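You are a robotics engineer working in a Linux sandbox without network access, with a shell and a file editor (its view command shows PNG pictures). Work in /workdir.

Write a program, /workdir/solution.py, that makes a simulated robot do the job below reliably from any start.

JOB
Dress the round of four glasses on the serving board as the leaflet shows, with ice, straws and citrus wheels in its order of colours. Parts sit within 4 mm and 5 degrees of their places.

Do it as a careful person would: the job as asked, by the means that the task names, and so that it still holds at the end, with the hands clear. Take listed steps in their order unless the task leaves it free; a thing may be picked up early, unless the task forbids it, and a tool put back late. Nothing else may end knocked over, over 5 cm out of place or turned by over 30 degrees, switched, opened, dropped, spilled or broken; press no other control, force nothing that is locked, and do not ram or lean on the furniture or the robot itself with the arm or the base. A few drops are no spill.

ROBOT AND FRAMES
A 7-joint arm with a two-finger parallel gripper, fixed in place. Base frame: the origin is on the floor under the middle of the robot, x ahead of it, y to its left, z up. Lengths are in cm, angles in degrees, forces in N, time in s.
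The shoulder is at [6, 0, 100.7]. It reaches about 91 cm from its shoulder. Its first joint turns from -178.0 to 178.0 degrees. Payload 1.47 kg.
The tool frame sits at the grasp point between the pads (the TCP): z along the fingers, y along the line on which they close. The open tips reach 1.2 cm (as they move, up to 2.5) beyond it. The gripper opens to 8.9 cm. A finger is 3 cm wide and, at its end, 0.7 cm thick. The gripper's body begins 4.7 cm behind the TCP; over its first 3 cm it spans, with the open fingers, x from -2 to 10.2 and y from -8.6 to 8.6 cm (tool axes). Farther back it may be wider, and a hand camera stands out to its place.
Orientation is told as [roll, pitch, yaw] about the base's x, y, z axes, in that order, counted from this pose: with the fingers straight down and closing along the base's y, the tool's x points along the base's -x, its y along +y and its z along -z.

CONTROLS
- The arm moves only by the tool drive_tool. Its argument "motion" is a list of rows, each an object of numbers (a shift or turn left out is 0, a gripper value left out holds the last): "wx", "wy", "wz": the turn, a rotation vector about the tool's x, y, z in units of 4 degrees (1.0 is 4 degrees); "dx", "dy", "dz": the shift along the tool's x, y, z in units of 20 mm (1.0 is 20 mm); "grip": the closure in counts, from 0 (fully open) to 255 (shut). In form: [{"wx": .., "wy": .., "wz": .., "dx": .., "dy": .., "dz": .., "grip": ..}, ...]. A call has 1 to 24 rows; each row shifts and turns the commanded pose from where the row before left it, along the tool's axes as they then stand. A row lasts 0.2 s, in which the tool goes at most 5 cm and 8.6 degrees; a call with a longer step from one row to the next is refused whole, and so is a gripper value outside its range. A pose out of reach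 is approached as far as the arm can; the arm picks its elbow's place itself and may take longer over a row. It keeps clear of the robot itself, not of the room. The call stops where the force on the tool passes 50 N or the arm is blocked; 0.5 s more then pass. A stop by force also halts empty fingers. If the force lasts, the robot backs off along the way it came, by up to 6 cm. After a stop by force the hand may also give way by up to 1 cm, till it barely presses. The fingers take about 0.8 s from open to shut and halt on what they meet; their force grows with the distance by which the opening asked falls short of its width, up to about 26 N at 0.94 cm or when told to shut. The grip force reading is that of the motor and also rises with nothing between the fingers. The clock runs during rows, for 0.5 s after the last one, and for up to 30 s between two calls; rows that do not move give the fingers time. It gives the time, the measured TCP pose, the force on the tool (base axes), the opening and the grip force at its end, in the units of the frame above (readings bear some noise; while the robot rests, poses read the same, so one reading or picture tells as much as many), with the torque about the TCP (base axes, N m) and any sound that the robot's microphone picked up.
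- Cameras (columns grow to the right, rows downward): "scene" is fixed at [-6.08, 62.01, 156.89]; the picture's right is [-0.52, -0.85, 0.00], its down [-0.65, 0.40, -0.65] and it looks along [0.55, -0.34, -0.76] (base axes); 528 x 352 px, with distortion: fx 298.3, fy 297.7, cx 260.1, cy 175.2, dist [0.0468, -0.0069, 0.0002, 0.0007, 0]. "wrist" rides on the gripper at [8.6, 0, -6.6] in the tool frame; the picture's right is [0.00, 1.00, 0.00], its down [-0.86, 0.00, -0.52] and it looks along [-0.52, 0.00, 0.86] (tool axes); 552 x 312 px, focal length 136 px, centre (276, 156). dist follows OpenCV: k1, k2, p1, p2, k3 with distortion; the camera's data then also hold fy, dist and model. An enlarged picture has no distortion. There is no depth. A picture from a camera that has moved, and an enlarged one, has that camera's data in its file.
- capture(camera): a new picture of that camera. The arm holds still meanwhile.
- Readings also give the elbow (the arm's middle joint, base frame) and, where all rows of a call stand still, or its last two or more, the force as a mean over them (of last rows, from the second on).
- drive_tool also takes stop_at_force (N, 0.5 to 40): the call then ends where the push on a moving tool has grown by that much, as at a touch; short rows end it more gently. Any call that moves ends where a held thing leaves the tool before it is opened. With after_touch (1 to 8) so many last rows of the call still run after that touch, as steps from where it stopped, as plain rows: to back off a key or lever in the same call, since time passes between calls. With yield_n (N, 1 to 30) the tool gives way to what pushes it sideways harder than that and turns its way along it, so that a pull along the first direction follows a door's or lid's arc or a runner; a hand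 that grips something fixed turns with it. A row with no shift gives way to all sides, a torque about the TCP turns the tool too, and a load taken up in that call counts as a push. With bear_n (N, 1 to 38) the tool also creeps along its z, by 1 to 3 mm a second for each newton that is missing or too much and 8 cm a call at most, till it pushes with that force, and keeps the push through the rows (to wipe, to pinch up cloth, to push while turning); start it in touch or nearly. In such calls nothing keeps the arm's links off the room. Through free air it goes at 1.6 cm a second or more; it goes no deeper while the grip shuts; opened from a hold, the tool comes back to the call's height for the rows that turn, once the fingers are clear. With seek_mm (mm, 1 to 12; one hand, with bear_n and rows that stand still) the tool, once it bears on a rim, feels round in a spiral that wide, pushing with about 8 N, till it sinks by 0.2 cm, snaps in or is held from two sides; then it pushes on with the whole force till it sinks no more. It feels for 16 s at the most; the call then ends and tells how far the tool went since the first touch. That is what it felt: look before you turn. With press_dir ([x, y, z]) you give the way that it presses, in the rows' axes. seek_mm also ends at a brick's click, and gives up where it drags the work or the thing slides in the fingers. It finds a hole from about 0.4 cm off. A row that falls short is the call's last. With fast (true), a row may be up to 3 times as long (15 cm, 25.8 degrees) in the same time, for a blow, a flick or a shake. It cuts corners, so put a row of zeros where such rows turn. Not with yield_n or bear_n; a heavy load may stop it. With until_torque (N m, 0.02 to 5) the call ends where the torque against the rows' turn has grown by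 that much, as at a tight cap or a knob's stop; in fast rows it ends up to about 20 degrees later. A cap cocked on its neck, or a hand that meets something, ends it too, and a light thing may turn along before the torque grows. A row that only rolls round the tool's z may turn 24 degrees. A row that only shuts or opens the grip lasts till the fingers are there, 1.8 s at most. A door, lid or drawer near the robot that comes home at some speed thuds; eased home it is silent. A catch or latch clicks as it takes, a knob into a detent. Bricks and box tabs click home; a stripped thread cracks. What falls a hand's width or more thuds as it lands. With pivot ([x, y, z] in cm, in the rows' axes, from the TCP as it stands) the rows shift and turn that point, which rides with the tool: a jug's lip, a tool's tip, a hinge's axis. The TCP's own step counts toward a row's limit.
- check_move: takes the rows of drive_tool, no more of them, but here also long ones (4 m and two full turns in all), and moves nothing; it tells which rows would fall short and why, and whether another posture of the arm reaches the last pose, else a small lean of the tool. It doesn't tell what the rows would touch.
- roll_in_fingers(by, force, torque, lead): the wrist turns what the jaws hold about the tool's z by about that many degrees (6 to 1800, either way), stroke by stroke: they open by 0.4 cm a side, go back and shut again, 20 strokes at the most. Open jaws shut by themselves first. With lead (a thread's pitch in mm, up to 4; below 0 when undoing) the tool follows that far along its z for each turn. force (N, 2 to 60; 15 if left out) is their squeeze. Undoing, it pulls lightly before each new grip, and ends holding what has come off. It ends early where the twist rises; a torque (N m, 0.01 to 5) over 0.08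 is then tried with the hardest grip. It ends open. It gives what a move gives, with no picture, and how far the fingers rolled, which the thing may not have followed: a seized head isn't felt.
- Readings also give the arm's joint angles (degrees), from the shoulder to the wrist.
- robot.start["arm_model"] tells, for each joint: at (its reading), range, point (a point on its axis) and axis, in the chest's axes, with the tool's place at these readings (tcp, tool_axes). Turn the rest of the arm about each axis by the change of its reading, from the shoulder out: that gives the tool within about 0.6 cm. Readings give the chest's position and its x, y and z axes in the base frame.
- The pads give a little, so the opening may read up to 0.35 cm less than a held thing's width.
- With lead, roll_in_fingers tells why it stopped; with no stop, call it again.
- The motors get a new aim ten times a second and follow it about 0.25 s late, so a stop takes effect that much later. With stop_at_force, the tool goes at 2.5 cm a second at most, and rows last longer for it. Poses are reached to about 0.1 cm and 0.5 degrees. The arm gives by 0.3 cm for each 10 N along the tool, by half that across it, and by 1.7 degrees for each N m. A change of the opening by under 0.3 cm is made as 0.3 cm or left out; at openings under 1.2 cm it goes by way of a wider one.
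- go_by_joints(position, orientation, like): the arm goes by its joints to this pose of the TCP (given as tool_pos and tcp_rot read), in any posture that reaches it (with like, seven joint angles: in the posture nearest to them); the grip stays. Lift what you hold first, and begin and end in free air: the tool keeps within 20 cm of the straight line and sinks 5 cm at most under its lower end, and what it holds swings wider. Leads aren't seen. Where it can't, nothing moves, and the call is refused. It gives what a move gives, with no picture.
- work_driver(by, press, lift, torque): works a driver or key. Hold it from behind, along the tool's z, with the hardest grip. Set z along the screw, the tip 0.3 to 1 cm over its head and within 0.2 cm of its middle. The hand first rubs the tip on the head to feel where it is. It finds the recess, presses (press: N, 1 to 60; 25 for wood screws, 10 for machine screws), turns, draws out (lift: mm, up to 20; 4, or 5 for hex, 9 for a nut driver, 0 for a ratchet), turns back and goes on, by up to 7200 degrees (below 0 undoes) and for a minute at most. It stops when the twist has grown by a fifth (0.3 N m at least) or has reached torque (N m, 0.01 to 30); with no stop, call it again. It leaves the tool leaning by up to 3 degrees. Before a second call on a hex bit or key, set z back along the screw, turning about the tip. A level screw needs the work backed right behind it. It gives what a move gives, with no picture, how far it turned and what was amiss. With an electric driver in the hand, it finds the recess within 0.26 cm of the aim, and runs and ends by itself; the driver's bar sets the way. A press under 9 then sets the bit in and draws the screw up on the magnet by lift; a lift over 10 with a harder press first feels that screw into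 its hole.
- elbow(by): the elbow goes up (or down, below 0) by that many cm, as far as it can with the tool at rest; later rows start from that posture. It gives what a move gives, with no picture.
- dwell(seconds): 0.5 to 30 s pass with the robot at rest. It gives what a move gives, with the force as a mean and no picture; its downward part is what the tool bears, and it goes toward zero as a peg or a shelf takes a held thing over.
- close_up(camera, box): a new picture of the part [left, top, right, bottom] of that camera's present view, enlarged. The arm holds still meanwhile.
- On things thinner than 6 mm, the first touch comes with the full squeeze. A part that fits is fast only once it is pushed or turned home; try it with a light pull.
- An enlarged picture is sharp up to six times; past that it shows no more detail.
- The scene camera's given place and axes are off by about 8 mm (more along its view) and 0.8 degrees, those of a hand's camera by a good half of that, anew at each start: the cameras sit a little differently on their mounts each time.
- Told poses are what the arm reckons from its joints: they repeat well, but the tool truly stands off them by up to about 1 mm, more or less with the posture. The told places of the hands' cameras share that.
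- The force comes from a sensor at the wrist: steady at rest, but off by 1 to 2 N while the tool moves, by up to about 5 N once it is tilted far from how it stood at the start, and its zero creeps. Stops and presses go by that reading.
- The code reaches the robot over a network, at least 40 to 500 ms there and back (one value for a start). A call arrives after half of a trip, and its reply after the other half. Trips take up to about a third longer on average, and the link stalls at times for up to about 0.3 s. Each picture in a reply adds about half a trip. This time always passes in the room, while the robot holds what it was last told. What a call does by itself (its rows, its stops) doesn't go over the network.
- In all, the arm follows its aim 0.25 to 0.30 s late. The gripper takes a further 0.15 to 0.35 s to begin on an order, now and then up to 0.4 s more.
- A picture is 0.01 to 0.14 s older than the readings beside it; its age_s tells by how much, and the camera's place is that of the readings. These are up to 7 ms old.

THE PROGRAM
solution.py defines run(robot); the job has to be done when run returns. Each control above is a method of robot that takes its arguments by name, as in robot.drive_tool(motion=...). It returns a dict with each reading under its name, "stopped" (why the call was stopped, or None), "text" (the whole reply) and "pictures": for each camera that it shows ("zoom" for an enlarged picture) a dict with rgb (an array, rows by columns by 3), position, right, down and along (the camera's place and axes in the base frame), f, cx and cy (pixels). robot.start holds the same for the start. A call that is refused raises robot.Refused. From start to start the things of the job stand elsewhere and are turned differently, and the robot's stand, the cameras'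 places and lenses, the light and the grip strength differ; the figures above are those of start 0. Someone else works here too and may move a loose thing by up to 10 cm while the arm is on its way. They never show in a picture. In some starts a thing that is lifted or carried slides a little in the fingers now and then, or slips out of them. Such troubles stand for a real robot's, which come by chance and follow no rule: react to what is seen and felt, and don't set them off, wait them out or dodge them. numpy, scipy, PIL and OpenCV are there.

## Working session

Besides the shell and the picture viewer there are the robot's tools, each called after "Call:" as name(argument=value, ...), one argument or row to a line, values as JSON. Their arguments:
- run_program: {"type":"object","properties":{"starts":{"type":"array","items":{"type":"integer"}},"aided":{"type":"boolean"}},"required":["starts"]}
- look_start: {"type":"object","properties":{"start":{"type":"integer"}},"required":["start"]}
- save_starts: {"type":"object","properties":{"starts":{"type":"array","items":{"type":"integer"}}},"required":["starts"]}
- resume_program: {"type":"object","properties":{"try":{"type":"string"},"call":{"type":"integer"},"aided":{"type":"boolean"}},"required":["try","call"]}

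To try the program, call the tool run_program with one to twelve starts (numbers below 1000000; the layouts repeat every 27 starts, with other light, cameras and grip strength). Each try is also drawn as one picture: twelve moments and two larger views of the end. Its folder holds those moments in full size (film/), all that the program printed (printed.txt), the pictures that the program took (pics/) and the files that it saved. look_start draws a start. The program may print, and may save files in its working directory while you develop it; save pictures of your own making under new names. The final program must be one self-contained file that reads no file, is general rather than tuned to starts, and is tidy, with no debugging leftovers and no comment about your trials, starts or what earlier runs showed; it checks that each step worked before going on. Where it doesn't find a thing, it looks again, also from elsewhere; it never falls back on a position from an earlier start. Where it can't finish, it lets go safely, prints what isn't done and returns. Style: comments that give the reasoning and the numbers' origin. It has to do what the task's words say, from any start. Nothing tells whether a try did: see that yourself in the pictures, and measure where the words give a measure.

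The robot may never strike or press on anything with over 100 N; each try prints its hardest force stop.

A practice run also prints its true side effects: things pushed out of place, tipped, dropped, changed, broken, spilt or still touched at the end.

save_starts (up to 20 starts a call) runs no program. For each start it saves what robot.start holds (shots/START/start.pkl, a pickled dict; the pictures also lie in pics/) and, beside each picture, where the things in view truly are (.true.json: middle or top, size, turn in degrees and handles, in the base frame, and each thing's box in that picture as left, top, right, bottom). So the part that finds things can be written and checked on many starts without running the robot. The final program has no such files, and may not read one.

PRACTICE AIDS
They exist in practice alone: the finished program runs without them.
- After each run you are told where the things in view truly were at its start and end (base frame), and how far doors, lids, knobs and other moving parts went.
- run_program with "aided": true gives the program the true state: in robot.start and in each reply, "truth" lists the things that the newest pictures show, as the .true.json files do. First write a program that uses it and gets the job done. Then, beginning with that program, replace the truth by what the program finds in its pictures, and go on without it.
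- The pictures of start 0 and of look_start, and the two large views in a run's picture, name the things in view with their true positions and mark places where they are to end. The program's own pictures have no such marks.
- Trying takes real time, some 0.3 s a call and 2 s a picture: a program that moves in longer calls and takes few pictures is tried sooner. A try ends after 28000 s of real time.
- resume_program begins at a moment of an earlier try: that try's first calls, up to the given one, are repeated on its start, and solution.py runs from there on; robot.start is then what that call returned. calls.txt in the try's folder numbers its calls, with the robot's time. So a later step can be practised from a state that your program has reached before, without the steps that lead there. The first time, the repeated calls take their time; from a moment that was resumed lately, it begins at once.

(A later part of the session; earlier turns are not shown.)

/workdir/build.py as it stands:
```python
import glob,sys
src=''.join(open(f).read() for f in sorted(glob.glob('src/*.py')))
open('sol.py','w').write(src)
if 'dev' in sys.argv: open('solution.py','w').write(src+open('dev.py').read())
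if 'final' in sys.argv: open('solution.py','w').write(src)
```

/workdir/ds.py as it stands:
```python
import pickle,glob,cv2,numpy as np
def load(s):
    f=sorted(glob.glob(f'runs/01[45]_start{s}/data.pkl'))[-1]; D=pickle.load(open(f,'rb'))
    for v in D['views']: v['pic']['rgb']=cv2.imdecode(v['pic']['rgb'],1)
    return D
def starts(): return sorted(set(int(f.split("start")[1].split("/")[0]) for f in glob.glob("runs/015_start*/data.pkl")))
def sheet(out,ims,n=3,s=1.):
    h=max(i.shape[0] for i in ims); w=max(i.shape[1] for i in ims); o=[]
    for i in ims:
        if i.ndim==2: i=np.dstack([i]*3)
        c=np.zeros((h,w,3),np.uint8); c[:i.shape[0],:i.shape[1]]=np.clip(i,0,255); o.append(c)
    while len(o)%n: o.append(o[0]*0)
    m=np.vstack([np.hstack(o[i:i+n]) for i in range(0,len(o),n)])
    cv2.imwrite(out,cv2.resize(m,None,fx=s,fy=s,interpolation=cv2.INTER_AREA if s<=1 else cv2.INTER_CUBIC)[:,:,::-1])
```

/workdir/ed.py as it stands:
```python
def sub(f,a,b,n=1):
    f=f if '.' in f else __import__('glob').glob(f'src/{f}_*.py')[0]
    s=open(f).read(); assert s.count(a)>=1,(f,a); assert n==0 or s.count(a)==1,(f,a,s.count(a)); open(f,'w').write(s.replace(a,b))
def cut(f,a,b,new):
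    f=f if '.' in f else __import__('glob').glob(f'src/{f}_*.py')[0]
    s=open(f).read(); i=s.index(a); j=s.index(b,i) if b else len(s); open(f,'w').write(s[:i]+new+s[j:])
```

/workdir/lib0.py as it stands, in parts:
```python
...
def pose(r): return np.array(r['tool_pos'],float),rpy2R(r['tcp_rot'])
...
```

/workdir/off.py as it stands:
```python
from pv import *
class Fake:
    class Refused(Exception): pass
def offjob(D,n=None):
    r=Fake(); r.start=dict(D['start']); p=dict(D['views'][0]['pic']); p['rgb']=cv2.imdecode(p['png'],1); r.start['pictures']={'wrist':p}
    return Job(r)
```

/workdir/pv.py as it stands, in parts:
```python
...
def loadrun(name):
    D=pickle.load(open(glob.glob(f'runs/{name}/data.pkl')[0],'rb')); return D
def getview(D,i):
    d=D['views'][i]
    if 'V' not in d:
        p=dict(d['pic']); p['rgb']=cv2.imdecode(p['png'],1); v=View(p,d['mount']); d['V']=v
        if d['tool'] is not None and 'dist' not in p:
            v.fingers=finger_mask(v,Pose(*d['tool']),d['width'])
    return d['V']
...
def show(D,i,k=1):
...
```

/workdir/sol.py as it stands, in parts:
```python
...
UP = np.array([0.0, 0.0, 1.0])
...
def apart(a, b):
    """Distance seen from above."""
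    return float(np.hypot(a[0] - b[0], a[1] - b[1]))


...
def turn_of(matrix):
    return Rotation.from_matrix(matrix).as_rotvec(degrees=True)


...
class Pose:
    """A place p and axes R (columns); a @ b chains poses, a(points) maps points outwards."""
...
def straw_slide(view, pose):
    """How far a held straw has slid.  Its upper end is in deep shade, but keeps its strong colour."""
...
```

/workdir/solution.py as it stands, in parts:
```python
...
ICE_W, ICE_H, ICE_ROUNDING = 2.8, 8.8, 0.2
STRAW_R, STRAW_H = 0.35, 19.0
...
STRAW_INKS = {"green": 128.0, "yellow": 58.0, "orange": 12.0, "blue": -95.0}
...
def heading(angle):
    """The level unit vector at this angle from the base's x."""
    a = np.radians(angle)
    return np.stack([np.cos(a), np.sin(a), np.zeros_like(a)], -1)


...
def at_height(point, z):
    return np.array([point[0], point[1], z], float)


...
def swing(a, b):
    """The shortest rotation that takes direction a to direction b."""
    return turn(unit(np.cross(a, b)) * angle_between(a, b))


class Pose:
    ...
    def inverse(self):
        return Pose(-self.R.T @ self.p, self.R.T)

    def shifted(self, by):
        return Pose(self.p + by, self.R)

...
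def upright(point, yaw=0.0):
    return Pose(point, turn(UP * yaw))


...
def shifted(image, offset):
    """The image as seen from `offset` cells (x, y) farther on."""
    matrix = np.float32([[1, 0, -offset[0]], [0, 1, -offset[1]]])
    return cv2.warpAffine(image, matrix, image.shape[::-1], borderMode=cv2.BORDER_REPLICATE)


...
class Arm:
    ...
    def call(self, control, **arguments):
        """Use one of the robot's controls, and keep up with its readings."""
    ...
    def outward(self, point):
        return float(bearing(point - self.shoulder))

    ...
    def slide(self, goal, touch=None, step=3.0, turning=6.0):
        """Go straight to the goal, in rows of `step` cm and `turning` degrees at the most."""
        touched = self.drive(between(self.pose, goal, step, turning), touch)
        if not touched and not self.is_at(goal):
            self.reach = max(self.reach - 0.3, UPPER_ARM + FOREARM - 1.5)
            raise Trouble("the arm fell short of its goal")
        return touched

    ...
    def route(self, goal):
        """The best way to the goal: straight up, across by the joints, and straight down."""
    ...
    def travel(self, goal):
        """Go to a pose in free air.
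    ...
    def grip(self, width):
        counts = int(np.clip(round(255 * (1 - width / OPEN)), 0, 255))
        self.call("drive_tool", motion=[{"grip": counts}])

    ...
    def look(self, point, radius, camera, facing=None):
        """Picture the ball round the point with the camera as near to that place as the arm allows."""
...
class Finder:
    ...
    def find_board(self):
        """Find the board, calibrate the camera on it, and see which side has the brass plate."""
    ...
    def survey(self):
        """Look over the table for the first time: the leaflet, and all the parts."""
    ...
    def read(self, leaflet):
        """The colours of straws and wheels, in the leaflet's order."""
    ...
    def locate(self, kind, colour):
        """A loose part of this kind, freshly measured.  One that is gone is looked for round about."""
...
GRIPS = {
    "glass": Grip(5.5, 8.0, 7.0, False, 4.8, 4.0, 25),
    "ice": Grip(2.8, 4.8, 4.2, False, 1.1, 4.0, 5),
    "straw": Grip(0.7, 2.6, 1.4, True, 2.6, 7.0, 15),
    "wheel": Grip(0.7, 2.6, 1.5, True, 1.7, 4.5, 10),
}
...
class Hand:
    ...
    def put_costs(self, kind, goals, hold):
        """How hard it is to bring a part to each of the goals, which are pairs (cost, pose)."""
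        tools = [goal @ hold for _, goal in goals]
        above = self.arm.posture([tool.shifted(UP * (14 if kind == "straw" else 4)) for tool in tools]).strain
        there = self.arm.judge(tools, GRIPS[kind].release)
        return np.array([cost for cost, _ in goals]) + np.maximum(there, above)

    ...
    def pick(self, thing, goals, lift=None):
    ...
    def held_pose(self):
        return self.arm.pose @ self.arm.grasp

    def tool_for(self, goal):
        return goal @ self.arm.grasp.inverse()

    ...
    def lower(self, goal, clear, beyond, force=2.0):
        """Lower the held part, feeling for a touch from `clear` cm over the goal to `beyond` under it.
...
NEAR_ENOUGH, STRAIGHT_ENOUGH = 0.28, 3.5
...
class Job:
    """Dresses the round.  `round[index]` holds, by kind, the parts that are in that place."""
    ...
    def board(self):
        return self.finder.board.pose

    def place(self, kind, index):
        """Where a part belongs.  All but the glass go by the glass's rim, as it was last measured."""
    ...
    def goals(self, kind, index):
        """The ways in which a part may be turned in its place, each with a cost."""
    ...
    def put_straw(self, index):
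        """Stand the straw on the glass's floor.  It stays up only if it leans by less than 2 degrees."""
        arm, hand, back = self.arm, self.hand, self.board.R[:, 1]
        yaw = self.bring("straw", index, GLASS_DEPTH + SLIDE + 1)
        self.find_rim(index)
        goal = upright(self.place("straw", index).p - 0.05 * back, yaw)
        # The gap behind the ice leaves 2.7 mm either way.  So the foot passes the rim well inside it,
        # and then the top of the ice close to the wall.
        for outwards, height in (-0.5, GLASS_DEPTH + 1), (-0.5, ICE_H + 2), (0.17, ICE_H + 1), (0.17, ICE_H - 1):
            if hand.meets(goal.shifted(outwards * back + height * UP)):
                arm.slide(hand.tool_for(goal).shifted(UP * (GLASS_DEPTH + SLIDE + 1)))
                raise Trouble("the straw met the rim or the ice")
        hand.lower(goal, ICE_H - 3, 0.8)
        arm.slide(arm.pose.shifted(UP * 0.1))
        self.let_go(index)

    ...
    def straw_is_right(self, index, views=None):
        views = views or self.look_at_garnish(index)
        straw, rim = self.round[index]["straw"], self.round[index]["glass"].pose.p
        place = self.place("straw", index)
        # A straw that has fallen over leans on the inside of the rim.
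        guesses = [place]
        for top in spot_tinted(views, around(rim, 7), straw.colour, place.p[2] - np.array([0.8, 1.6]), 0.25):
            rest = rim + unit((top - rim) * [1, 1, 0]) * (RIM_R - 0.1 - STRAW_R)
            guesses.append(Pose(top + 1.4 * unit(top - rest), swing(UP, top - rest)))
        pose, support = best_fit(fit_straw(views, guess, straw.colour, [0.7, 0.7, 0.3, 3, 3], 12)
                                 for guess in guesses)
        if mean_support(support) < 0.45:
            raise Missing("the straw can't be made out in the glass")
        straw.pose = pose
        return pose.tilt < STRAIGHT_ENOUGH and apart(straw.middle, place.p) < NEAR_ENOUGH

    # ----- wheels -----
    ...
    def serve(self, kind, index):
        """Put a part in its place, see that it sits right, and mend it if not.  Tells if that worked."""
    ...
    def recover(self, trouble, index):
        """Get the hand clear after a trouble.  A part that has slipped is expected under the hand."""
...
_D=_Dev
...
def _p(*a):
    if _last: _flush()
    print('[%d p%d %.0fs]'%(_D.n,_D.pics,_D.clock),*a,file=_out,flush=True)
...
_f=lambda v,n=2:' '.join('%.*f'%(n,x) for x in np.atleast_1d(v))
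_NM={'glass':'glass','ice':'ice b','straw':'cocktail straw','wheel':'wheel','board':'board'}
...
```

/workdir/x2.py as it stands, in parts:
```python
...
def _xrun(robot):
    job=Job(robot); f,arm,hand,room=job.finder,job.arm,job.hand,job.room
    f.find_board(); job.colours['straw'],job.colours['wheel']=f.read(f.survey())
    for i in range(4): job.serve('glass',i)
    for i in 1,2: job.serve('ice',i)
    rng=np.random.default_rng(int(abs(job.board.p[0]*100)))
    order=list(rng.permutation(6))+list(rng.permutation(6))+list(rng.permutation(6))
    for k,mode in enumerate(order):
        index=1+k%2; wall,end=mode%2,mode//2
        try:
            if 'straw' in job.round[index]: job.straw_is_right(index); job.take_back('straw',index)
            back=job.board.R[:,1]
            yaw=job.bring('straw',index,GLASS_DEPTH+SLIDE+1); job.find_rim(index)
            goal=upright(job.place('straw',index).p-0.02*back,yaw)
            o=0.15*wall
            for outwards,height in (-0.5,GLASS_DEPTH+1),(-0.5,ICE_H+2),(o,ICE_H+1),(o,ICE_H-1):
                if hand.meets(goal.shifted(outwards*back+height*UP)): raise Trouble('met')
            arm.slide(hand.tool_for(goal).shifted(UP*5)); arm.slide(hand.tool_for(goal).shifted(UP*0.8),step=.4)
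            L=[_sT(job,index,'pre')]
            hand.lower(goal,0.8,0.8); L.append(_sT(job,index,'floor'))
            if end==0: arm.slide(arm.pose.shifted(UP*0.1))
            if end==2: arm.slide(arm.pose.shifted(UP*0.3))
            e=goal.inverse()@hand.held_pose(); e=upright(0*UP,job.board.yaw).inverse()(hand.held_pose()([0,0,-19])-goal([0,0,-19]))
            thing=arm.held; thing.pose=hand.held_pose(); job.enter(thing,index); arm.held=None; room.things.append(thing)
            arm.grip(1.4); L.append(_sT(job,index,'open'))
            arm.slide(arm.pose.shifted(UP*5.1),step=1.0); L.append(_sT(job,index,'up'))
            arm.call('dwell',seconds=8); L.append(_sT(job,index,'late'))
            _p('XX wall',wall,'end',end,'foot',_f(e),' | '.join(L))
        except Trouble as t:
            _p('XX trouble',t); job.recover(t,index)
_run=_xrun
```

```bash
cd /workdir && cat > t21.py <<'E'
from pv import *
ims=[];n=0
for f in sorted(glob.glob('runs/02[67]*/data.pkl')):
    D=pickle.load(open(f,'rb')); prev=None
    for c in D['cases']:
        if c['kind']=='straw' and c['ctx']=='pick': prev=c
        if c['kind']=='straw' and c['ctx']=='regard':
            i=c['views'][0]; d=D['views'][i]; v=getview(D,i); p=Pose(*c['pose']); o=Pose(*c['out'])
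            t=min([t for t in d['truth'] if 'straw' in t['name']],key=lambda t:np.linalg.norm(t['centre']-p.p+9.5*UP))
            dz=p.p[2]-9.5-t['centre'][2]; n+=1
            if abs(dz)>0.33:
                tp=min([t for t in D['views'][prev['views'][0]]['truth'] if 'straw' in t['name']],key=lambda t:apart(t['centre'],prev['out'][0]))
                print(f[5:16],i,'dz %.2f'%dz,'pick dz %.2f'%(prev['out'][0][2]-9.5-tp['centre'][2]),'rot',turn_of(p.R.T@o.R).round(1),'tilt',t['tilt'],'slide now %.2f'%straw_slide(v,p))
                if len(ims)<12: ims.append(show(D,i))
print(n); sheet('v/a.png',ims,4,0.8)
E
python t21.py
```

```text
026_start13 119 dz -0.69 pick dz -0.08 rot [0.1 0.4 0. ] tilt 1 slide now 0.00
026_start3/ 99 dz -0.42 pick dz -0.10 rot [-0.   0.4 -0. ] tilt 1 slide now 0.00
027_start11 93 dz -0.45 pick dz 0.01 rot [0.  0.3 0. ] tilt 1 slide now 0.00
027_start11 98 dz 0.47 pick dz -0.06 rot [ 0.1  0.2 -0. ] tilt 0 slide now 0.00
027_start11 113 dz 0.62 pick dz -0.04 rot [-0.3 -0.1  0. ] tilt 2 slide now 0.00
027_start11 156 dz 0.74 pick dz 0.01 rot [-0.1 -0.3  0. ] tilt 2 slide now 0.00
027_start13 166 dz 0.33 pick dz -0.11 rot [-0.1  0.5  0. ] tilt 2 slide now 0.00
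027_start13 201 dz 0.34 pick dz -0.22 rot [-0.1 -0.5 -0. ] tilt 3 slide now 0.00
027_start13 206 dz 0.41 pick dz -0.13 rot [ 0.  -0.3  0. ] tilt 2 slide now 0.00
94
```

View /workdir/v/a.png

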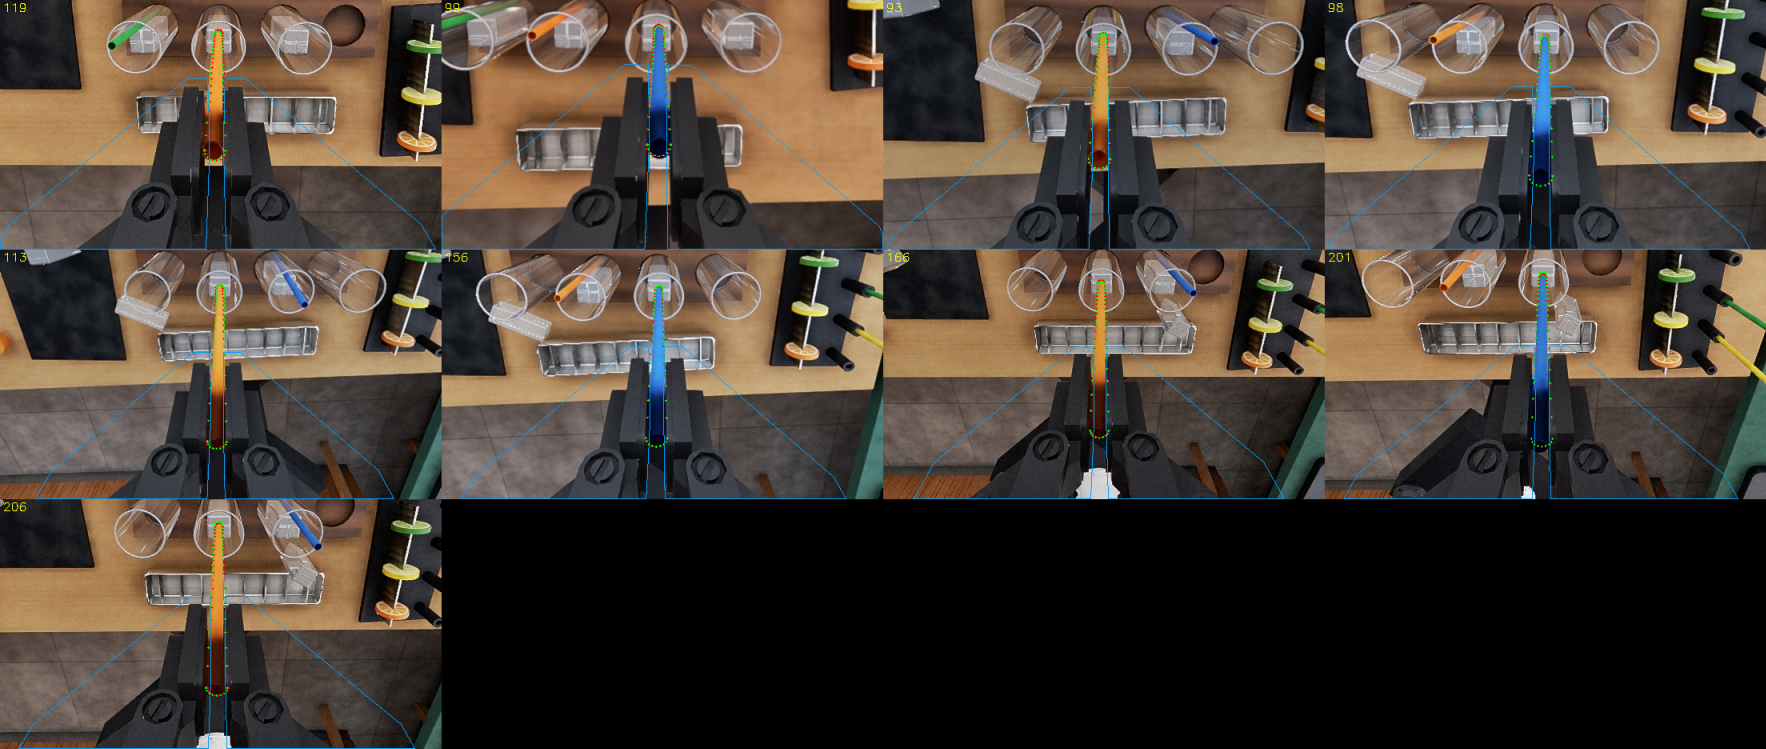

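```bash
cd /workdir && python - <<'E'
from pv import *
D=loadrun('027_start13')
for l in D['log']:
    if 151<=l['n']<=158: print(l['n'],l['name'],len(l['args'].get('motion',[])),l['clock'],l['tool_pos'],l['tcp_rot'],l['contact_force'],l['grip_width'],l['grasp_force'],(l.get('stopped') or '')[:40],[v for k,v in l.items() if 'sound' in k])
print(D['log'][154]['text'][:900])
for i in 57,58: print([ (t['centre'],t['yaw'],t['tilt']) for t in D['views'][i]['truth'] if 'glass' in t['name']])
sheet('v/a.png',[show(D,i) for i in (56,57,58)]+[np.float32(cv2.imread(f)[...,::-1])[:312,:552] if 0 else show(D,61) for f in [0]],2,1.3)
E
```

```text
151 drive_tool 19 251.6 [34.41, 80.92, 85.41] [-4.1, 44.3, -123.0] [0.3, -0.2, 0.4] 8.04 0.1  []
152 drive_tool 1 253.9 [34.43, 80.89, 85.35] [-3.9, 44.2, -122.9] [0.0, -0.4, 0.4] 5.4 27.7  []
153 drive_tool 6 255.9 [34.38, 80.95, 89.68] [-4.1, 44.3, -123.0] [0.0, -0.5, 2.9] 5.36 18.4  []
154 drive_tool 5 257.9 [32.41, 75.26, 107.14] [-3.8, 44.1, -122.8] [0.1, -0.8, -1.8] 5.36 26.1  []
155 go_by_joints 0 261.2 [58.84, 34.18, 105.05] [0.3, 53.6, -94.4] [1.0, -6.3, 2.6] 2.32 2.1 the held thing left the tool; the comman []
156 drive_tool 1 262.6 [58.47, 34.65, 104.88] [-0.4, 53.7, -94.5] [0.3, -0.4, 0.0] 3.08 0.1  []
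157 drive_tool 3 265.7 [58.5, 34.69, 110.91] [-0.3, 53.7, -94.5] [0.2, -0.5, 0.0] 3.08 0.1  []
158 go_by_joints 0 268.7 [47.07, 39.1, 109.83] [-0.1, 8.7, -146.6] [0.1, 0.4, 0.0] 3.08 0.0  []
clock: 261.2
tool_pos: [58.84, 34.18, 105.05]
tcp_rot: [0.3, 53.6, -94.4]
contact_force: [1.0, -6.3, 2.6]
ft_torque: [0.16, 0.06, 0.1]
grip_width: 2.32
grasp_force: 2.1
joint angles: [16.6, 13.9, 3.6, 101.0, 60.5, 55.9, -97.7]
elbow: [17.51, 3.8, 127.92]
chest position: [-0.01, -0.06, 100.7]
chest axes: [[1.0, -0.0004, 0.0001], [0.0004, 1.0, 0.0005], [-0.0001, -0.0005, 1.0]]
heard: thud
stopped: the held thing left the tool; the commanded pose is now the measured one
[([53.9, 34.5, 81.9], 151.0, 0), ([65.5, 41.4, 76.8], 120.0, 90), ([42.0, 46.6, 81.9], 23.0, 0), ([47.9, 40.6, 81.9], -97.0, 0)]
[([53.9, 34.5, 81.9], 151.0, 0), ([65.5, 41.4, 76.8], 120.0, 90), ([42.0, 46.6, 81.9], 23.0, 0), ([47.9, 40.6, 81.9], -97.0, 0)]
```

View /workdir/v/a.png

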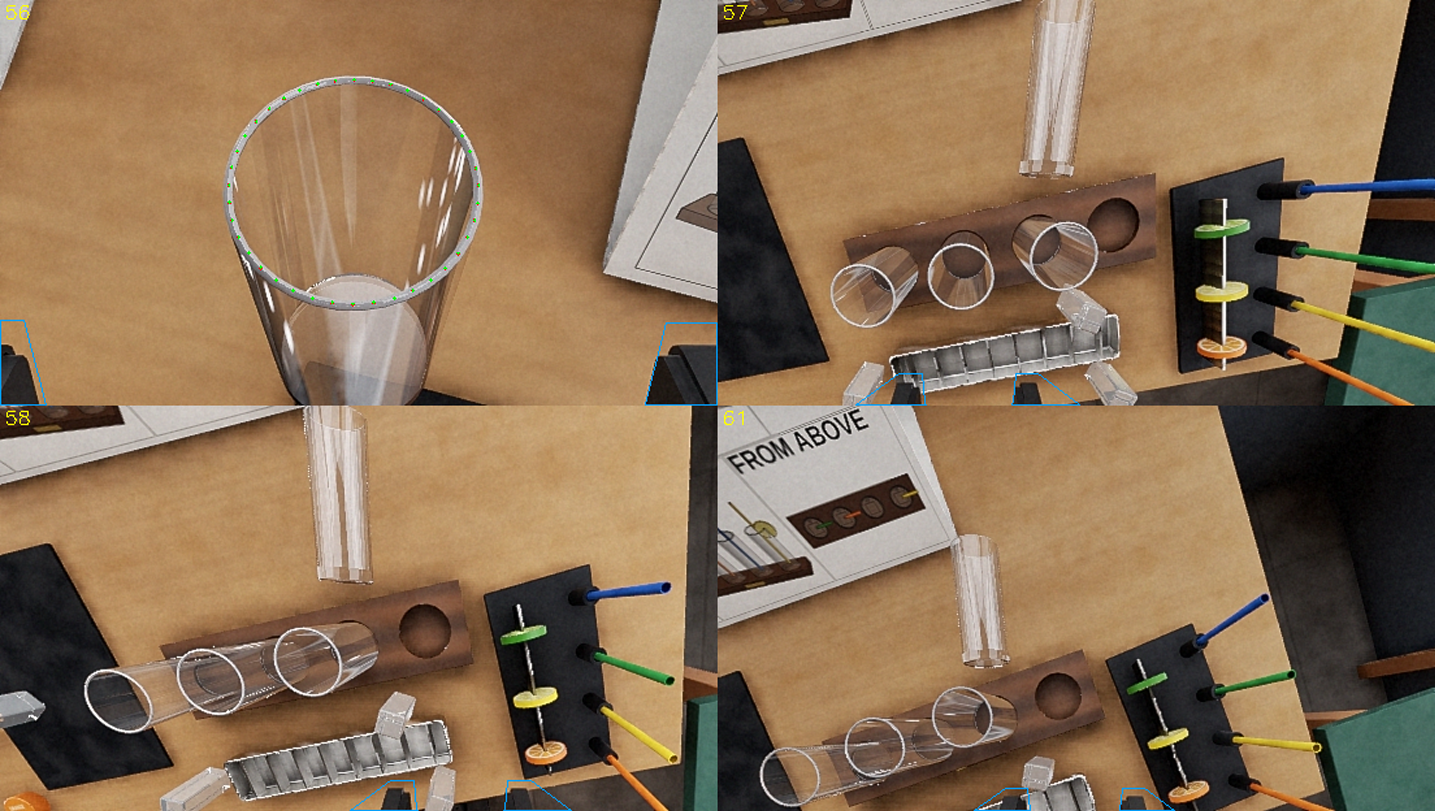

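```bash
cd /workdir && python - <<'E'
from ed import *
sub('j','''        goal = upright(self.place("straw", index).p - 0.05 * back, yaw)
''','''        goal = upright(self.place("straw", index).p, yaw)
''')
sub('j','(0.17, ICE_H + 1), (0.17, ICE_H - 1)','(0.12, ICE_H + 1), (0.12, ICE_H - 1)')
sub('j','''        hand.lower(goal, ICE_H - 3, 0.8)
        arm.slide(arm.pose.shifted(UP * 0.1))
''','''        rest = hand.lower(goal, ICE_H - 3, 1.0)
        if rest > 0.25 or -0.9 < rest < -0.35:
            # One picture can't tell where along the lines of sight the straw's ends are; the touch can.
            camera, ends = arm.pose(arm.lens.p), hand.held_pose()([[0, 0, 0], [0, 0, -STRAW_H]])
            top, foot = ends + (ends - camera) * rest / (camera[2] - ends[:, 2:])
            held = Pose(top, swing(ends[0] - ends[1], top - foot) @ hand.held_pose().R)
            arm.grasp = arm.pose.inverse() @ held
            arm.slide(arm.pose.shifted(UP * 1.0))
            hand.lower(goal, 1.0, 1.0)
        arm.slide(arm.pose.shifted(UP * 0.15))
''')
sub('j','''        return pose.tilt < STRAIGHT_ENOUGH and apart(straw.middle, place.p) < NEAR_ENOUGH
''','''        # One that leans by more than it can stand rests on the wall or the ice, and may yet slide off.
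        return pose.tilt < 2.3 and apart(straw.middle, place.p) < NEAR_ENOUGH
''')
E
cat > x3.py <<'E'

# ---- drop experiment: pictures of fallen parts
def _xrun(robot):
    job=Job(robot); f,arm,hand,room=job.finder,job.arm,job.hand,job.room
    f.find_board(); job.colours['straw'],job.colours['wheel']=f.read(f.survey())
    rng=np.random.default_rng(int(abs(job.board.p[0]*100)))
    for i in range(2): job.serve('glass',i)
    todo=[('glass',None,2),('glass',None,3),('ice',None,0),('ice',None,1)]+[('straw',c,k%2) for k,c in enumerate(STRAW_INKS)]+[('wheel',c,k%2) for k,c in enumerate(('green','orange','yellow'))]
    for kind,colour,index in todo:
        try:
            thing=f.locate(kind,colour); goals=job.goals(kind,index); hand.pick(thing,goals)
            costs=hand.put_costs(kind,goals,arm.grasp.inverse()); goal=goals[int(np.argmin(costs))][1]
            first,across,angles=arm.route(hand.tool_for(goal).shifted(UP*{'glass':5.5,'ice':9.8,'straw':15.8,'wheel':9}[kind]))
            arm.slide(first,step=4.0); arm.travel(across[int(rng.uniform(.15,.9)*len(across))])
            where=hand.held_pose()(thing.centre); arm.held=None; arm.grip(GRIPS[kind].width+2); arm.call('dwell',seconds=3)
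            c=at_height(where,room.table+2); out=arm.outward(c)
            A=[arm.look(c,20,at_height(c+12*heading(out+a),room.table+42)) for a in (-60,60,180)]
            T=[t for t in _D.truth if _NM[kind] in t['name'] and (kind!='wheel' or {'green':'lime','orange':'orange','yellow':'lemon'}[colour] in t['name'])]
            T=[t for t in T if all(np.linalg.norm(np.subtract(t['centre'],o.middle))>1.2 for o in room.things if o.kind==kind) and all(np.linalg.norm(np.subtract(t['centre'],o))>1 for o in _D.fallen)]
            if not T: _p('XX',kind,colour,'from',_f(where,0),'not seen',[v.id for v in A]); continue
            t=min(T,key=lambda t:apart(t['centre'],c)); c=np.array(t['centre']); _D.fallen.append(c); out=arm.outward(c)
            if c[2]<70: _p('XX',kind,'on floor'); continue
            B=[arm.look(c,{'straw':11,'glass':9,'ice':6,'wheel':4}[kind],at_height(c+10*heading(out+a),room.table+30)) for a in (180,60,-60)]
            _p('XX',kind,colour,'from',_f(where,0),'to',_f(c,1),'dist %.0f'%apart(c,where),'tilt',t['tilt'],'yaw',t['yaw'],[v.id for v in A+B])
        except Trouble as t:
            _p('XX trouble',kind,t); job.recover(t,index)
_D.fallen=[]
_run=_xrun
E
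python build.py dev; cat x3.py >> solution.py; python -c "import solution"
```

```text
(no output)
```

Call:
run_program(
  starts=[0,2,10,15,18,19],
  aided=true,
)

```text
start 0: the program ran to its end; ended at 701 s after 418 calls; force stops 0; side effects: hb glass1 was dropped, not set down; hb ice2 was dropped, not set down; hb ice1 was dropped, not set down; hb glass2 was dropped, not set down; picture: runs/028_start0/film.png
truly, at the start (base frame, cm): serving board middle [47.2, 31.5, 75.1], turned -46.0 degrees; collins glass middle [12.3, 45.2, 81.1], turned -6.0 degrees; long ice block middle [15.9, 52.8, 79.0], turned 130.0 degrees; cocktail straw middle [72.7, 6.3, 84.3], turned 130.0 degrees; lime wheel middle [71.2, 14.3, 78.4], turned -50.0 degrees; collins glass middle [41.9, 67.3, 80.7], turned -169.0 degrees; long ice block middle [52.8, 8.1, 78.4], turned -148.0 degrees; cocktail straw middle [63.5, -1.4, 84.3], turned 130.0 degrees; orange wheel middle [60.5, 5.2, 78.4], turned -50.0 degrees; collins glass middle [52.7, 47.3, 80.7], turned 20.0 degrees; long ice block middle [27.3, 27.0, 78.4], turned -151.0 degrees; cocktail straw middle [77.3, 10.2, 84.3], turned 130.0 degrees; collins glass middle [29.2, 53.9, 81.3], turned 107.0 degrees; long ice block middle [60.8, 29.9, 78.4], turned 140.0 degrees; cocktail straw middle [68.1, 2.4, 84.3], turned 130.0 degrees; lemon wheel middle [65.9, 9.7, 78.4], turned -50.0 degrees
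truly, at the end (base frame, cm): serving board middle [47.2, 31.5, 75.1], turned -46.0 degrees; collins glass middle [38.5, 40.7, 81.9], turned -67.0 degrees; long ice block middle [15.9, 52.8, 79.0], turned 130.0 degrees; cocktail straw middle [58.2, 28.0, 83.5], turned 155.0 degrees; lime wheel middle [54.5, 33.1, 75.5], turned 33.0 degrees; collins glass middle [38.1, 58.2, 77.3], turned -109.0 degrees; long ice block middle [51.9, 28.0, 77.4], turned 163.0 degrees; cocktail straw middle [64.1, 19.6, 74.8], turned 161.0 degrees; orange wheel middle [50.2, 20.0, 75.7], turned -109.0 degrees; collins glass middle [46.6, 38.3, 80.5], turned -39.0 degrees; long ice block middle [33.5, 35.2, 78.3], turned 45.0 degrees; cocktail straw middle [49.4, 32.6, 76.5], turned 139.0 degrees; collins glass middle [39.2, 30.3, 79.5], turned 100.0 degrees; long ice block middle [60.8, 29.9, 78.4], turned 140.0 degrees; cocktail straw middle [67.1, 27.7, 74.3], turned 151.0 degrees; lemon wheel middle [46.5, 32.5, 78.5], turned 54.0 degrees
calls 418 pics 133 clock 701 real 559

start 2: the program ran to its end; ended at 605 s after 417 calls; force stops 0; side effects: hb glass3 was dropped, not set down; hb ice1 was dropped, not set down; hb glass0 was dropped, not set down; picture: runs/028_start2/film.png
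truly, at the start (base frame, cm): serving board middle [50.0, -7.5, 75.1], turned -90.0 degrees; collins glass middle [62.1, 37.9, 81.0], turned -44.0 degrees; long ice block middle [60.1, -10.5, 78.4], turned 148.0 degrees; cocktail straw middle [50.0, -38.0, 84.3], turned 91.0 degrees; lime wheel middle [53.9, -31.0, 78.4], turned -89.0 degrees; collins glass middle [28.4, 12.8, 80.7], turned 94.0 degrees; long ice block middle [42.0, 4.7, 78.4], turned 104.0 degrees; cocktail straw middle [38.0, -38.2, 84.3], turned 91.0 degrees; orange wheel middle [39.9, -31.2, 78.4], turned -89.0 degrees; collins glass middle [38.0, 29.4, 81.3], turned -79.0 degrees; long ice block middle [41.0, -20.9, 78.4], turned 72.0 degrees; cocktail straw middle [56.0, -38.0, 84.3], turned 91.0 degrees; collins glass middle [61.3, 22.7, 81.3], turned -57.0 degrees; long ice block middle [46.0, -44.7, 78.4], turned 167.0 degrees; cocktail straw middle [44.0, -38.1, 84.3], turned 91.0 degrees; lemon wheel middle [46.9, -31.1, 78.4], turned -89.0 degrees
truly, at the end (base frame, cm): serving board middle [50.0, -7.5, 75.1], turned -90.0 degrees; collins glass middle [66.3, 9.8, 76.8], turned -5.0 degrees; long ice block middle [60.4, -10.4, 78.4], turned 159.0 degrees; cocktail straw middle [49.6, -35.1, 77.6], turned 7.0 degrees; lime wheel middle [54.1, -31.0, 78.4], turned -102.0 degrees; collins glass middle [50.2, 5.1, 81.9], turned -26.0 degrees; long ice block middle [43.3, -3.4, 75.4], turned 172.0 degrees; cocktail straw middle [59.9, -22.3, 75.7], turned 69.0 degrees; orange wheel middle [42.5, -12.4, 74.3], turned -67.0 degrees; collins glass middle [50.0, -3.2, 81.9], turned 86.0 degrees; long ice block middle [41.0, -20.0, 77.0], turned 94.0 degrees; cocktail straw middle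 [56.6, -14.6, 83.5], turned 105.0 degrees; collins glass middle [47.9, -18.1, 78.9], turned 165.0 degrees; long ice block middle [46.0, -44.9, 78.4], turned 169.0 degrees; cocktail straw middle [47.0, -27.6, 78.2], turned 142.0 degrees; lemon wheel middle [53.8, -10.6, 76.5], turned 107.0 degrees
calls 416 pics 127 clock 605 real 510

start 10: the program ran to its end; ended at 596 s after 416 calls; force stops 0; side effects: hb wheel1 on the floor; hb ice3 was dropped, not set down; hb ice0 was dropped, not set down; hb glass0 was dropped, not set down; hb glass2 was dropped, not set down; picture: runs/028_start10/film.png
truly, at the start (base frame, cm): serving board middle [54.8, 30.0, 75.1], turned -45.0 degrees; collins glass middle [33.7, 58.8, 81.3], turned -93.0 degrees; long ice block middle [20.3, 38.0, 79.0], turned 142.0 degrees; cocktail straw middle [77.6, 9.2, 84.3], turned 136.0 degrees; lime wheel middle [75.4, 16.9, 78.4], turned -44.0 degrees; collins glass middle [24.6, 53.2, 81.3], turned -72.0 degrees; long ice block middle [58.7, 15.0, 78.4], turned -152.0 degrees; cocktail straw middle [69.2, 0.6, 84.3], turned 136.0 degrees; orange wheel middle [65.6, 6.9, 78.4], turned -44.0 degrees; collins glass middle [54.2, 44.5, 80.7], turned -171.0 degrees; long ice block middle [42.8, 29.2, 78.4], turned -16.0 degrees; cocktail straw middle [81.8, 13.5, 84.3], turned 136.0 degrees; collins glass middle [16.3, 46.1, 81.3], turned 62.0 degrees; long ice block middle [45.0, 9.3, 78.4], turned 149.0 degrees; cocktail straw middle [73.4, 4.9, 84.3], turned 136.0 degrees; lemon wheel middle [70.5, 11.9, 78.4], turned -44.0 degrees
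truly, at the end (base frame, cm): serving board middle [54.8, 30.0, 75.1], turned -45.0 degrees; collins glass middle [60.7, 50.5, 76.7], turned 43.0 degrees; long ice block middle [40.5, 46.2, 76.0], turned -26.0 degrees; cocktail straw middle [53.9, 36.6, 76.5], turned -129.0 degrees; lime wheel middle [58.3, 25.9, 76.3], turned -8.0 degrees; collins glass middle [52.0, 32.9, 81.9], turned 126.0 degrees; long ice block middle [58.7, 15.0, 78.4], turned -153.0 degrees; cocktail straw middle [45.2, 40.7, 85.8], turned -169.0 degrees; collins glass middle [50.9, 45.4, 76.7], turned 37.0 degrees; long ice block middle [41.2, 30.0, 78.4], turned 7.0 degrees; cocktail straw middle [46.6, 23.7, 80.0], turned 151.0 degrees; collins glass middle [45.8, 39.1, 81.9], turned -118.0 degrees; long ice block middle [45.7, 27.0, 75.4], turned -160.0 degrees; cocktail straw middle [74.5, 14.8, 79.5], turned 94.0 degrees; lemon wheel middle [56.0, 32.6, 78.6], turned -102.0 degrees; ice rack middle [43.8, 19.1, 75.5], turned -45.0 degrees
calls 416 pics 134 clock 595 real 499

start 15: the program ran to its end; ended at 559 s after 409 calls; force stops 0; side effects: hb ice2 was dropped, not set down; hb ice3 was dropped, not set down; hb glass2 was dropped, not set down; hb glass3 was dropped, not set down; picture: runs/028_start15/film.png
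truly, at the start (base frame, cm): serving board middle [47.1, 42.6, 75.1], turned -38.0 degrees; collins glass middle [18.2, 44.9, 81.1], turned -36.0 degrees; long ice block middle [57.8, 49.3, 78.4], turned -119.0 degrees; cocktail straw middle [68.1, 19.2, 84.3], turned 138.0 degrees; lime wheel middle [65.6, 26.9, 78.4], turned -42.0 degrees; collins glass middle [9.1, 58.9, 81.3], turned 17.0 degrees; long ice block middle [23.6, 38.2, 78.4], turned -6.0 degrees; cocktail straw middle [60.1, 10.3, 84.3], turned 138.0 degrees; orange wheel middle [56.2, 16.5, 78.4], turned -42.0 degrees; collins glass middle [26.1, 60.7, 81.3], turned -61.0 degrees; long ice block middle [41.6, 17.8, 78.4], turned -49.0 degrees; cocktail straw middle [72.1, 23.7, 84.3], turned 138.0 degrees; collins glass middle [45.8, 61.2, 80.7], turned 53.0 degrees; long ice block middle [30.9, 29.5, 78.4], turned 22.0 degrees; cocktail straw middle [64.1, 14.8, 84.3], turned 138.0 degrees; lemon wheel middle [60.9, 21.7, 78.4], turned -42.0 degrees
truly, at the end (base frame, cm): serving board middle [47.1, 42.6, 75.1], turned -38.0 degrees; collins glass middle [37.1, 50.5, 81.9], turned -89.0 degrees; long ice block middle [57.8, 49.3, 78.4], turned -119.0 degrees; cocktail straw middle [59.4, 27.9, 77.9], turned 78.0 degrees; lime wheel middle [62.5, 30.0, 74.8], turned 116.0 degrees; collins glass middle [43.8, 45.4, 81.9], turned -156.0 degrees; long ice block middle [23.6, 38.2, 78.4], turned -6.0 degrees; cocktail straw middle [61.8, 41.1, 75.9], turned 113.0 degrees; orange wheel middle [44.3, 34.8, 74.3], turned 13.0 degrees; collins glass middle [24.8, 54.9, 77.3], turned -91.0 degrees; long ice block middle [45.8, 17.0, 75.4], turned 116.0 degrees; cocktail straw middle [63.6,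 29.4, 78.4], turned -179.0 degrees; collins glass middle [47.5, 53.0, 80.7], turned 56.0 degrees; long ice block middle [34.4, 38.3, 81.3], turned -13.0 degrees; cocktail straw middle [66.7, 21.0, 75.1], turned 141.0 degrees; lemon wheel middle [51.2, 21.5, 74.3], turned -130.0 degrees
calls 409 pics 133 clock 559 real 474

start 18: the program ran to its end; ended at 608 s after 397 calls; force stops 0; side effects: hb glass2 was dropped, not set down; hb glass3 was dropped, not set down; hb ice3 was dropped, not set down; picture: runs/028_start18/film.png
truly, at the start (base frame, cm): serving board middle [50.0, -12.5, 75.1], turned -90.0 degrees; collins glass middle [28.5, 11.5, 80.7], turned -49.0 degrees; long ice block middle [28.3, -36.0, 78.4], turned -23.0 degrees; cocktail straw middle [52.7, -46.8, 84.3], turned 106.0 degrees; lime wheel middle [54.7, -39.0, 78.4], turned -74.0 degrees; collins glass middle [43.9, 19.2, 81.3], turned 57.0 degrees; long ice block middle [41.6, -15.8, 78.4], turned -62.0 degrees; cocktail straw middle [41.2, -50.1, 84.3], turned 106.0 degrees; orange wheel middle [41.2, -42.8, 78.4], turned -74.0 degrees; collins glass middle [62.7, 3.3, 80.7], turned -42.0 degrees; long ice block middle [57.9, -11.9, 78.4], turned 64.0 degrees; cocktail straw middle [58.5, -45.2, 84.3], turned 106.0 degrees; collins glass middle [55.5, 19.6, 81.3], turned 38.0 degrees; long ice block middle [25.6, 0.7, 78.4], turned 168.0 degrees; cocktail straw middle [47.0, -48.5, 84.3], turned 106.0 degrees; lemon wheel middle [48.0, -40.9, 78.4], turned -74.0 degrees
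truly, at the end (base frame, cm): serving board middle [49.9, -12.5, 75.1], turned -90.0 degrees; collins glass middle [49.8, 0.2, 81.9], turned -167.0 degrees; long ice block middle [28.3, -36.0, 78.4], turned -23.0 degrees; cocktail straw middle [39.4, 0.3, 80.6], turned 28.0 degrees; lime wheel middle [54.7, -39.0, 78.4], turned -74.0 degrees; collins glass middle [49.7, -8.3, 81.9], turned -121.0 degrees; long ice block middle [57.5, 0.3, 75.4], turned 180.0 degrees; cocktail straw middle [55.9, 6.9, 74.8], turned -2.0 degrees; orange wheel middle [52.4, -17.1, 76.5], turned -20.0 degrees; collins glass middle [65.7, -17.3, 76.8], turned -90.0 degrees; long ice block middle [57.9, -11.9, 78.4], turned 64.0 degrees; cocktail straw middle [60.7, -2.7, 75.5], turned 135.0 degrees; collins glass middle [70.6, 2.0, 76.7], turned 2.0 degrees; long ice block middle [12.1, -11.4, 6.0], turned 127.0 degrees; cocktail straw middle [63.9, -34.6, 74.3], turned 83.0 degrees; lemon wheel middle [53.8, -24.0, 76.5], turned 32.0 degrees
While backing off: the arm fell short of its goal.
calls 397 pics 124 clock 607 real 557

start 19: the program ran to its end; ended at 654 s after 427 calls; force stops 0; side effects: hb wheel0 on the floor; hb glass1 was dropped, not set down; hb ice2 was dropped, not set down; hb glass0 was dropped, not set down; hb ice0 was dropped, not set down; picture: runs/028_start19/film.png
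truly, at the start (base frame, cm): serving board middle [48.6, 37.1, 75.1], turned -39.0 degrees; collins glass middle [36.0, 80.9, 80.7], turned -115.0 degrees; long ice block middle [32.7, 64.4, 79.0], turned -42.0 degrees; cocktail straw middle [69.2, 12.8, 84.3], turned 142.0 degrees; lime wheel middle [66.1, 20.3, 78.4], turned -38.0 degrees; collins glass middle [24.9, 65.8, 81.3], turned 117.0 degrees; long ice block middle [62.5, 42.0, 78.4], turned -48.0 degrees; cocktail straw middle [61.9, 3.3, 84.3], turned 142.0 degrees; orange wheel middle [57.5, 9.2, 78.4], turned -38.0 degrees; collins glass middle [20.0, 40.2, 80.7], turned -62.0 degrees; long ice block middle [25.0, 51.5, 79.0], turned -113.0 degrees; cocktail straw middle [72.9, 17.6, 84.3], turned 142.0 degrees; collins glass middle [11.9, 49.2, 81.1], turned -61.0 degrees; long ice block middle [80.9, 14.5, 78.4], turned -123.0 degrees; cocktail straw middle [65.5, 8.1, 84.3], turned 142.0 degrees; lemon wheel middle [61.8, 14.7, 78.4], turned -38.0 degrees
truly, at the end (base frame, cm): serving board middle [48.6, 37.1, 75.1], turned -39.0 degrees; collins glass middle [55.3, 21.9, 78.1], turned 4.0 degrees; long ice block middle [36.0, 58.4, 76.0], turned -37.0 degrees; cocktail straw middle [49.6, 38.9, 85.3], turned 167.0 degrees; collins glass middle [51.5, 59.6, 76.8], turned 171.0 degrees; long ice block middle [62.5, 42.0, 78.4], turned -48.0 degrees; cocktail straw middle [54.4, 30.3, 85.7], turned 178.0 degrees; orange wheel middle [49.9, 35.2, 76.5], turned -173.0 degrees; collins glass middle [39.0, 45.3, 81.9], turned 123.0 degrees; long ice block middle [28.2, 53.3, 76.0], turned -35.0 degrees; cocktail straw middle [50.8, 27.7, 77.0], turned 115.0 degrees; collins glass middle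 [45.5, 39.9, 81.9], turned -138.0 degrees; long ice block middle [80.9, 14.5, 78.4], turned -123.0 degrees; cocktail straw middle [46.7, 41.1, 85.8], turned -179.0 degrees; lemon wheel middle [106.6, 40.0, 74.3], turned 45.0 degrees; garnish stand middle [64.2, 12.8, 77.0], turned -38.0 degrees
calls 427 pics 138 clock 653 real 543
```

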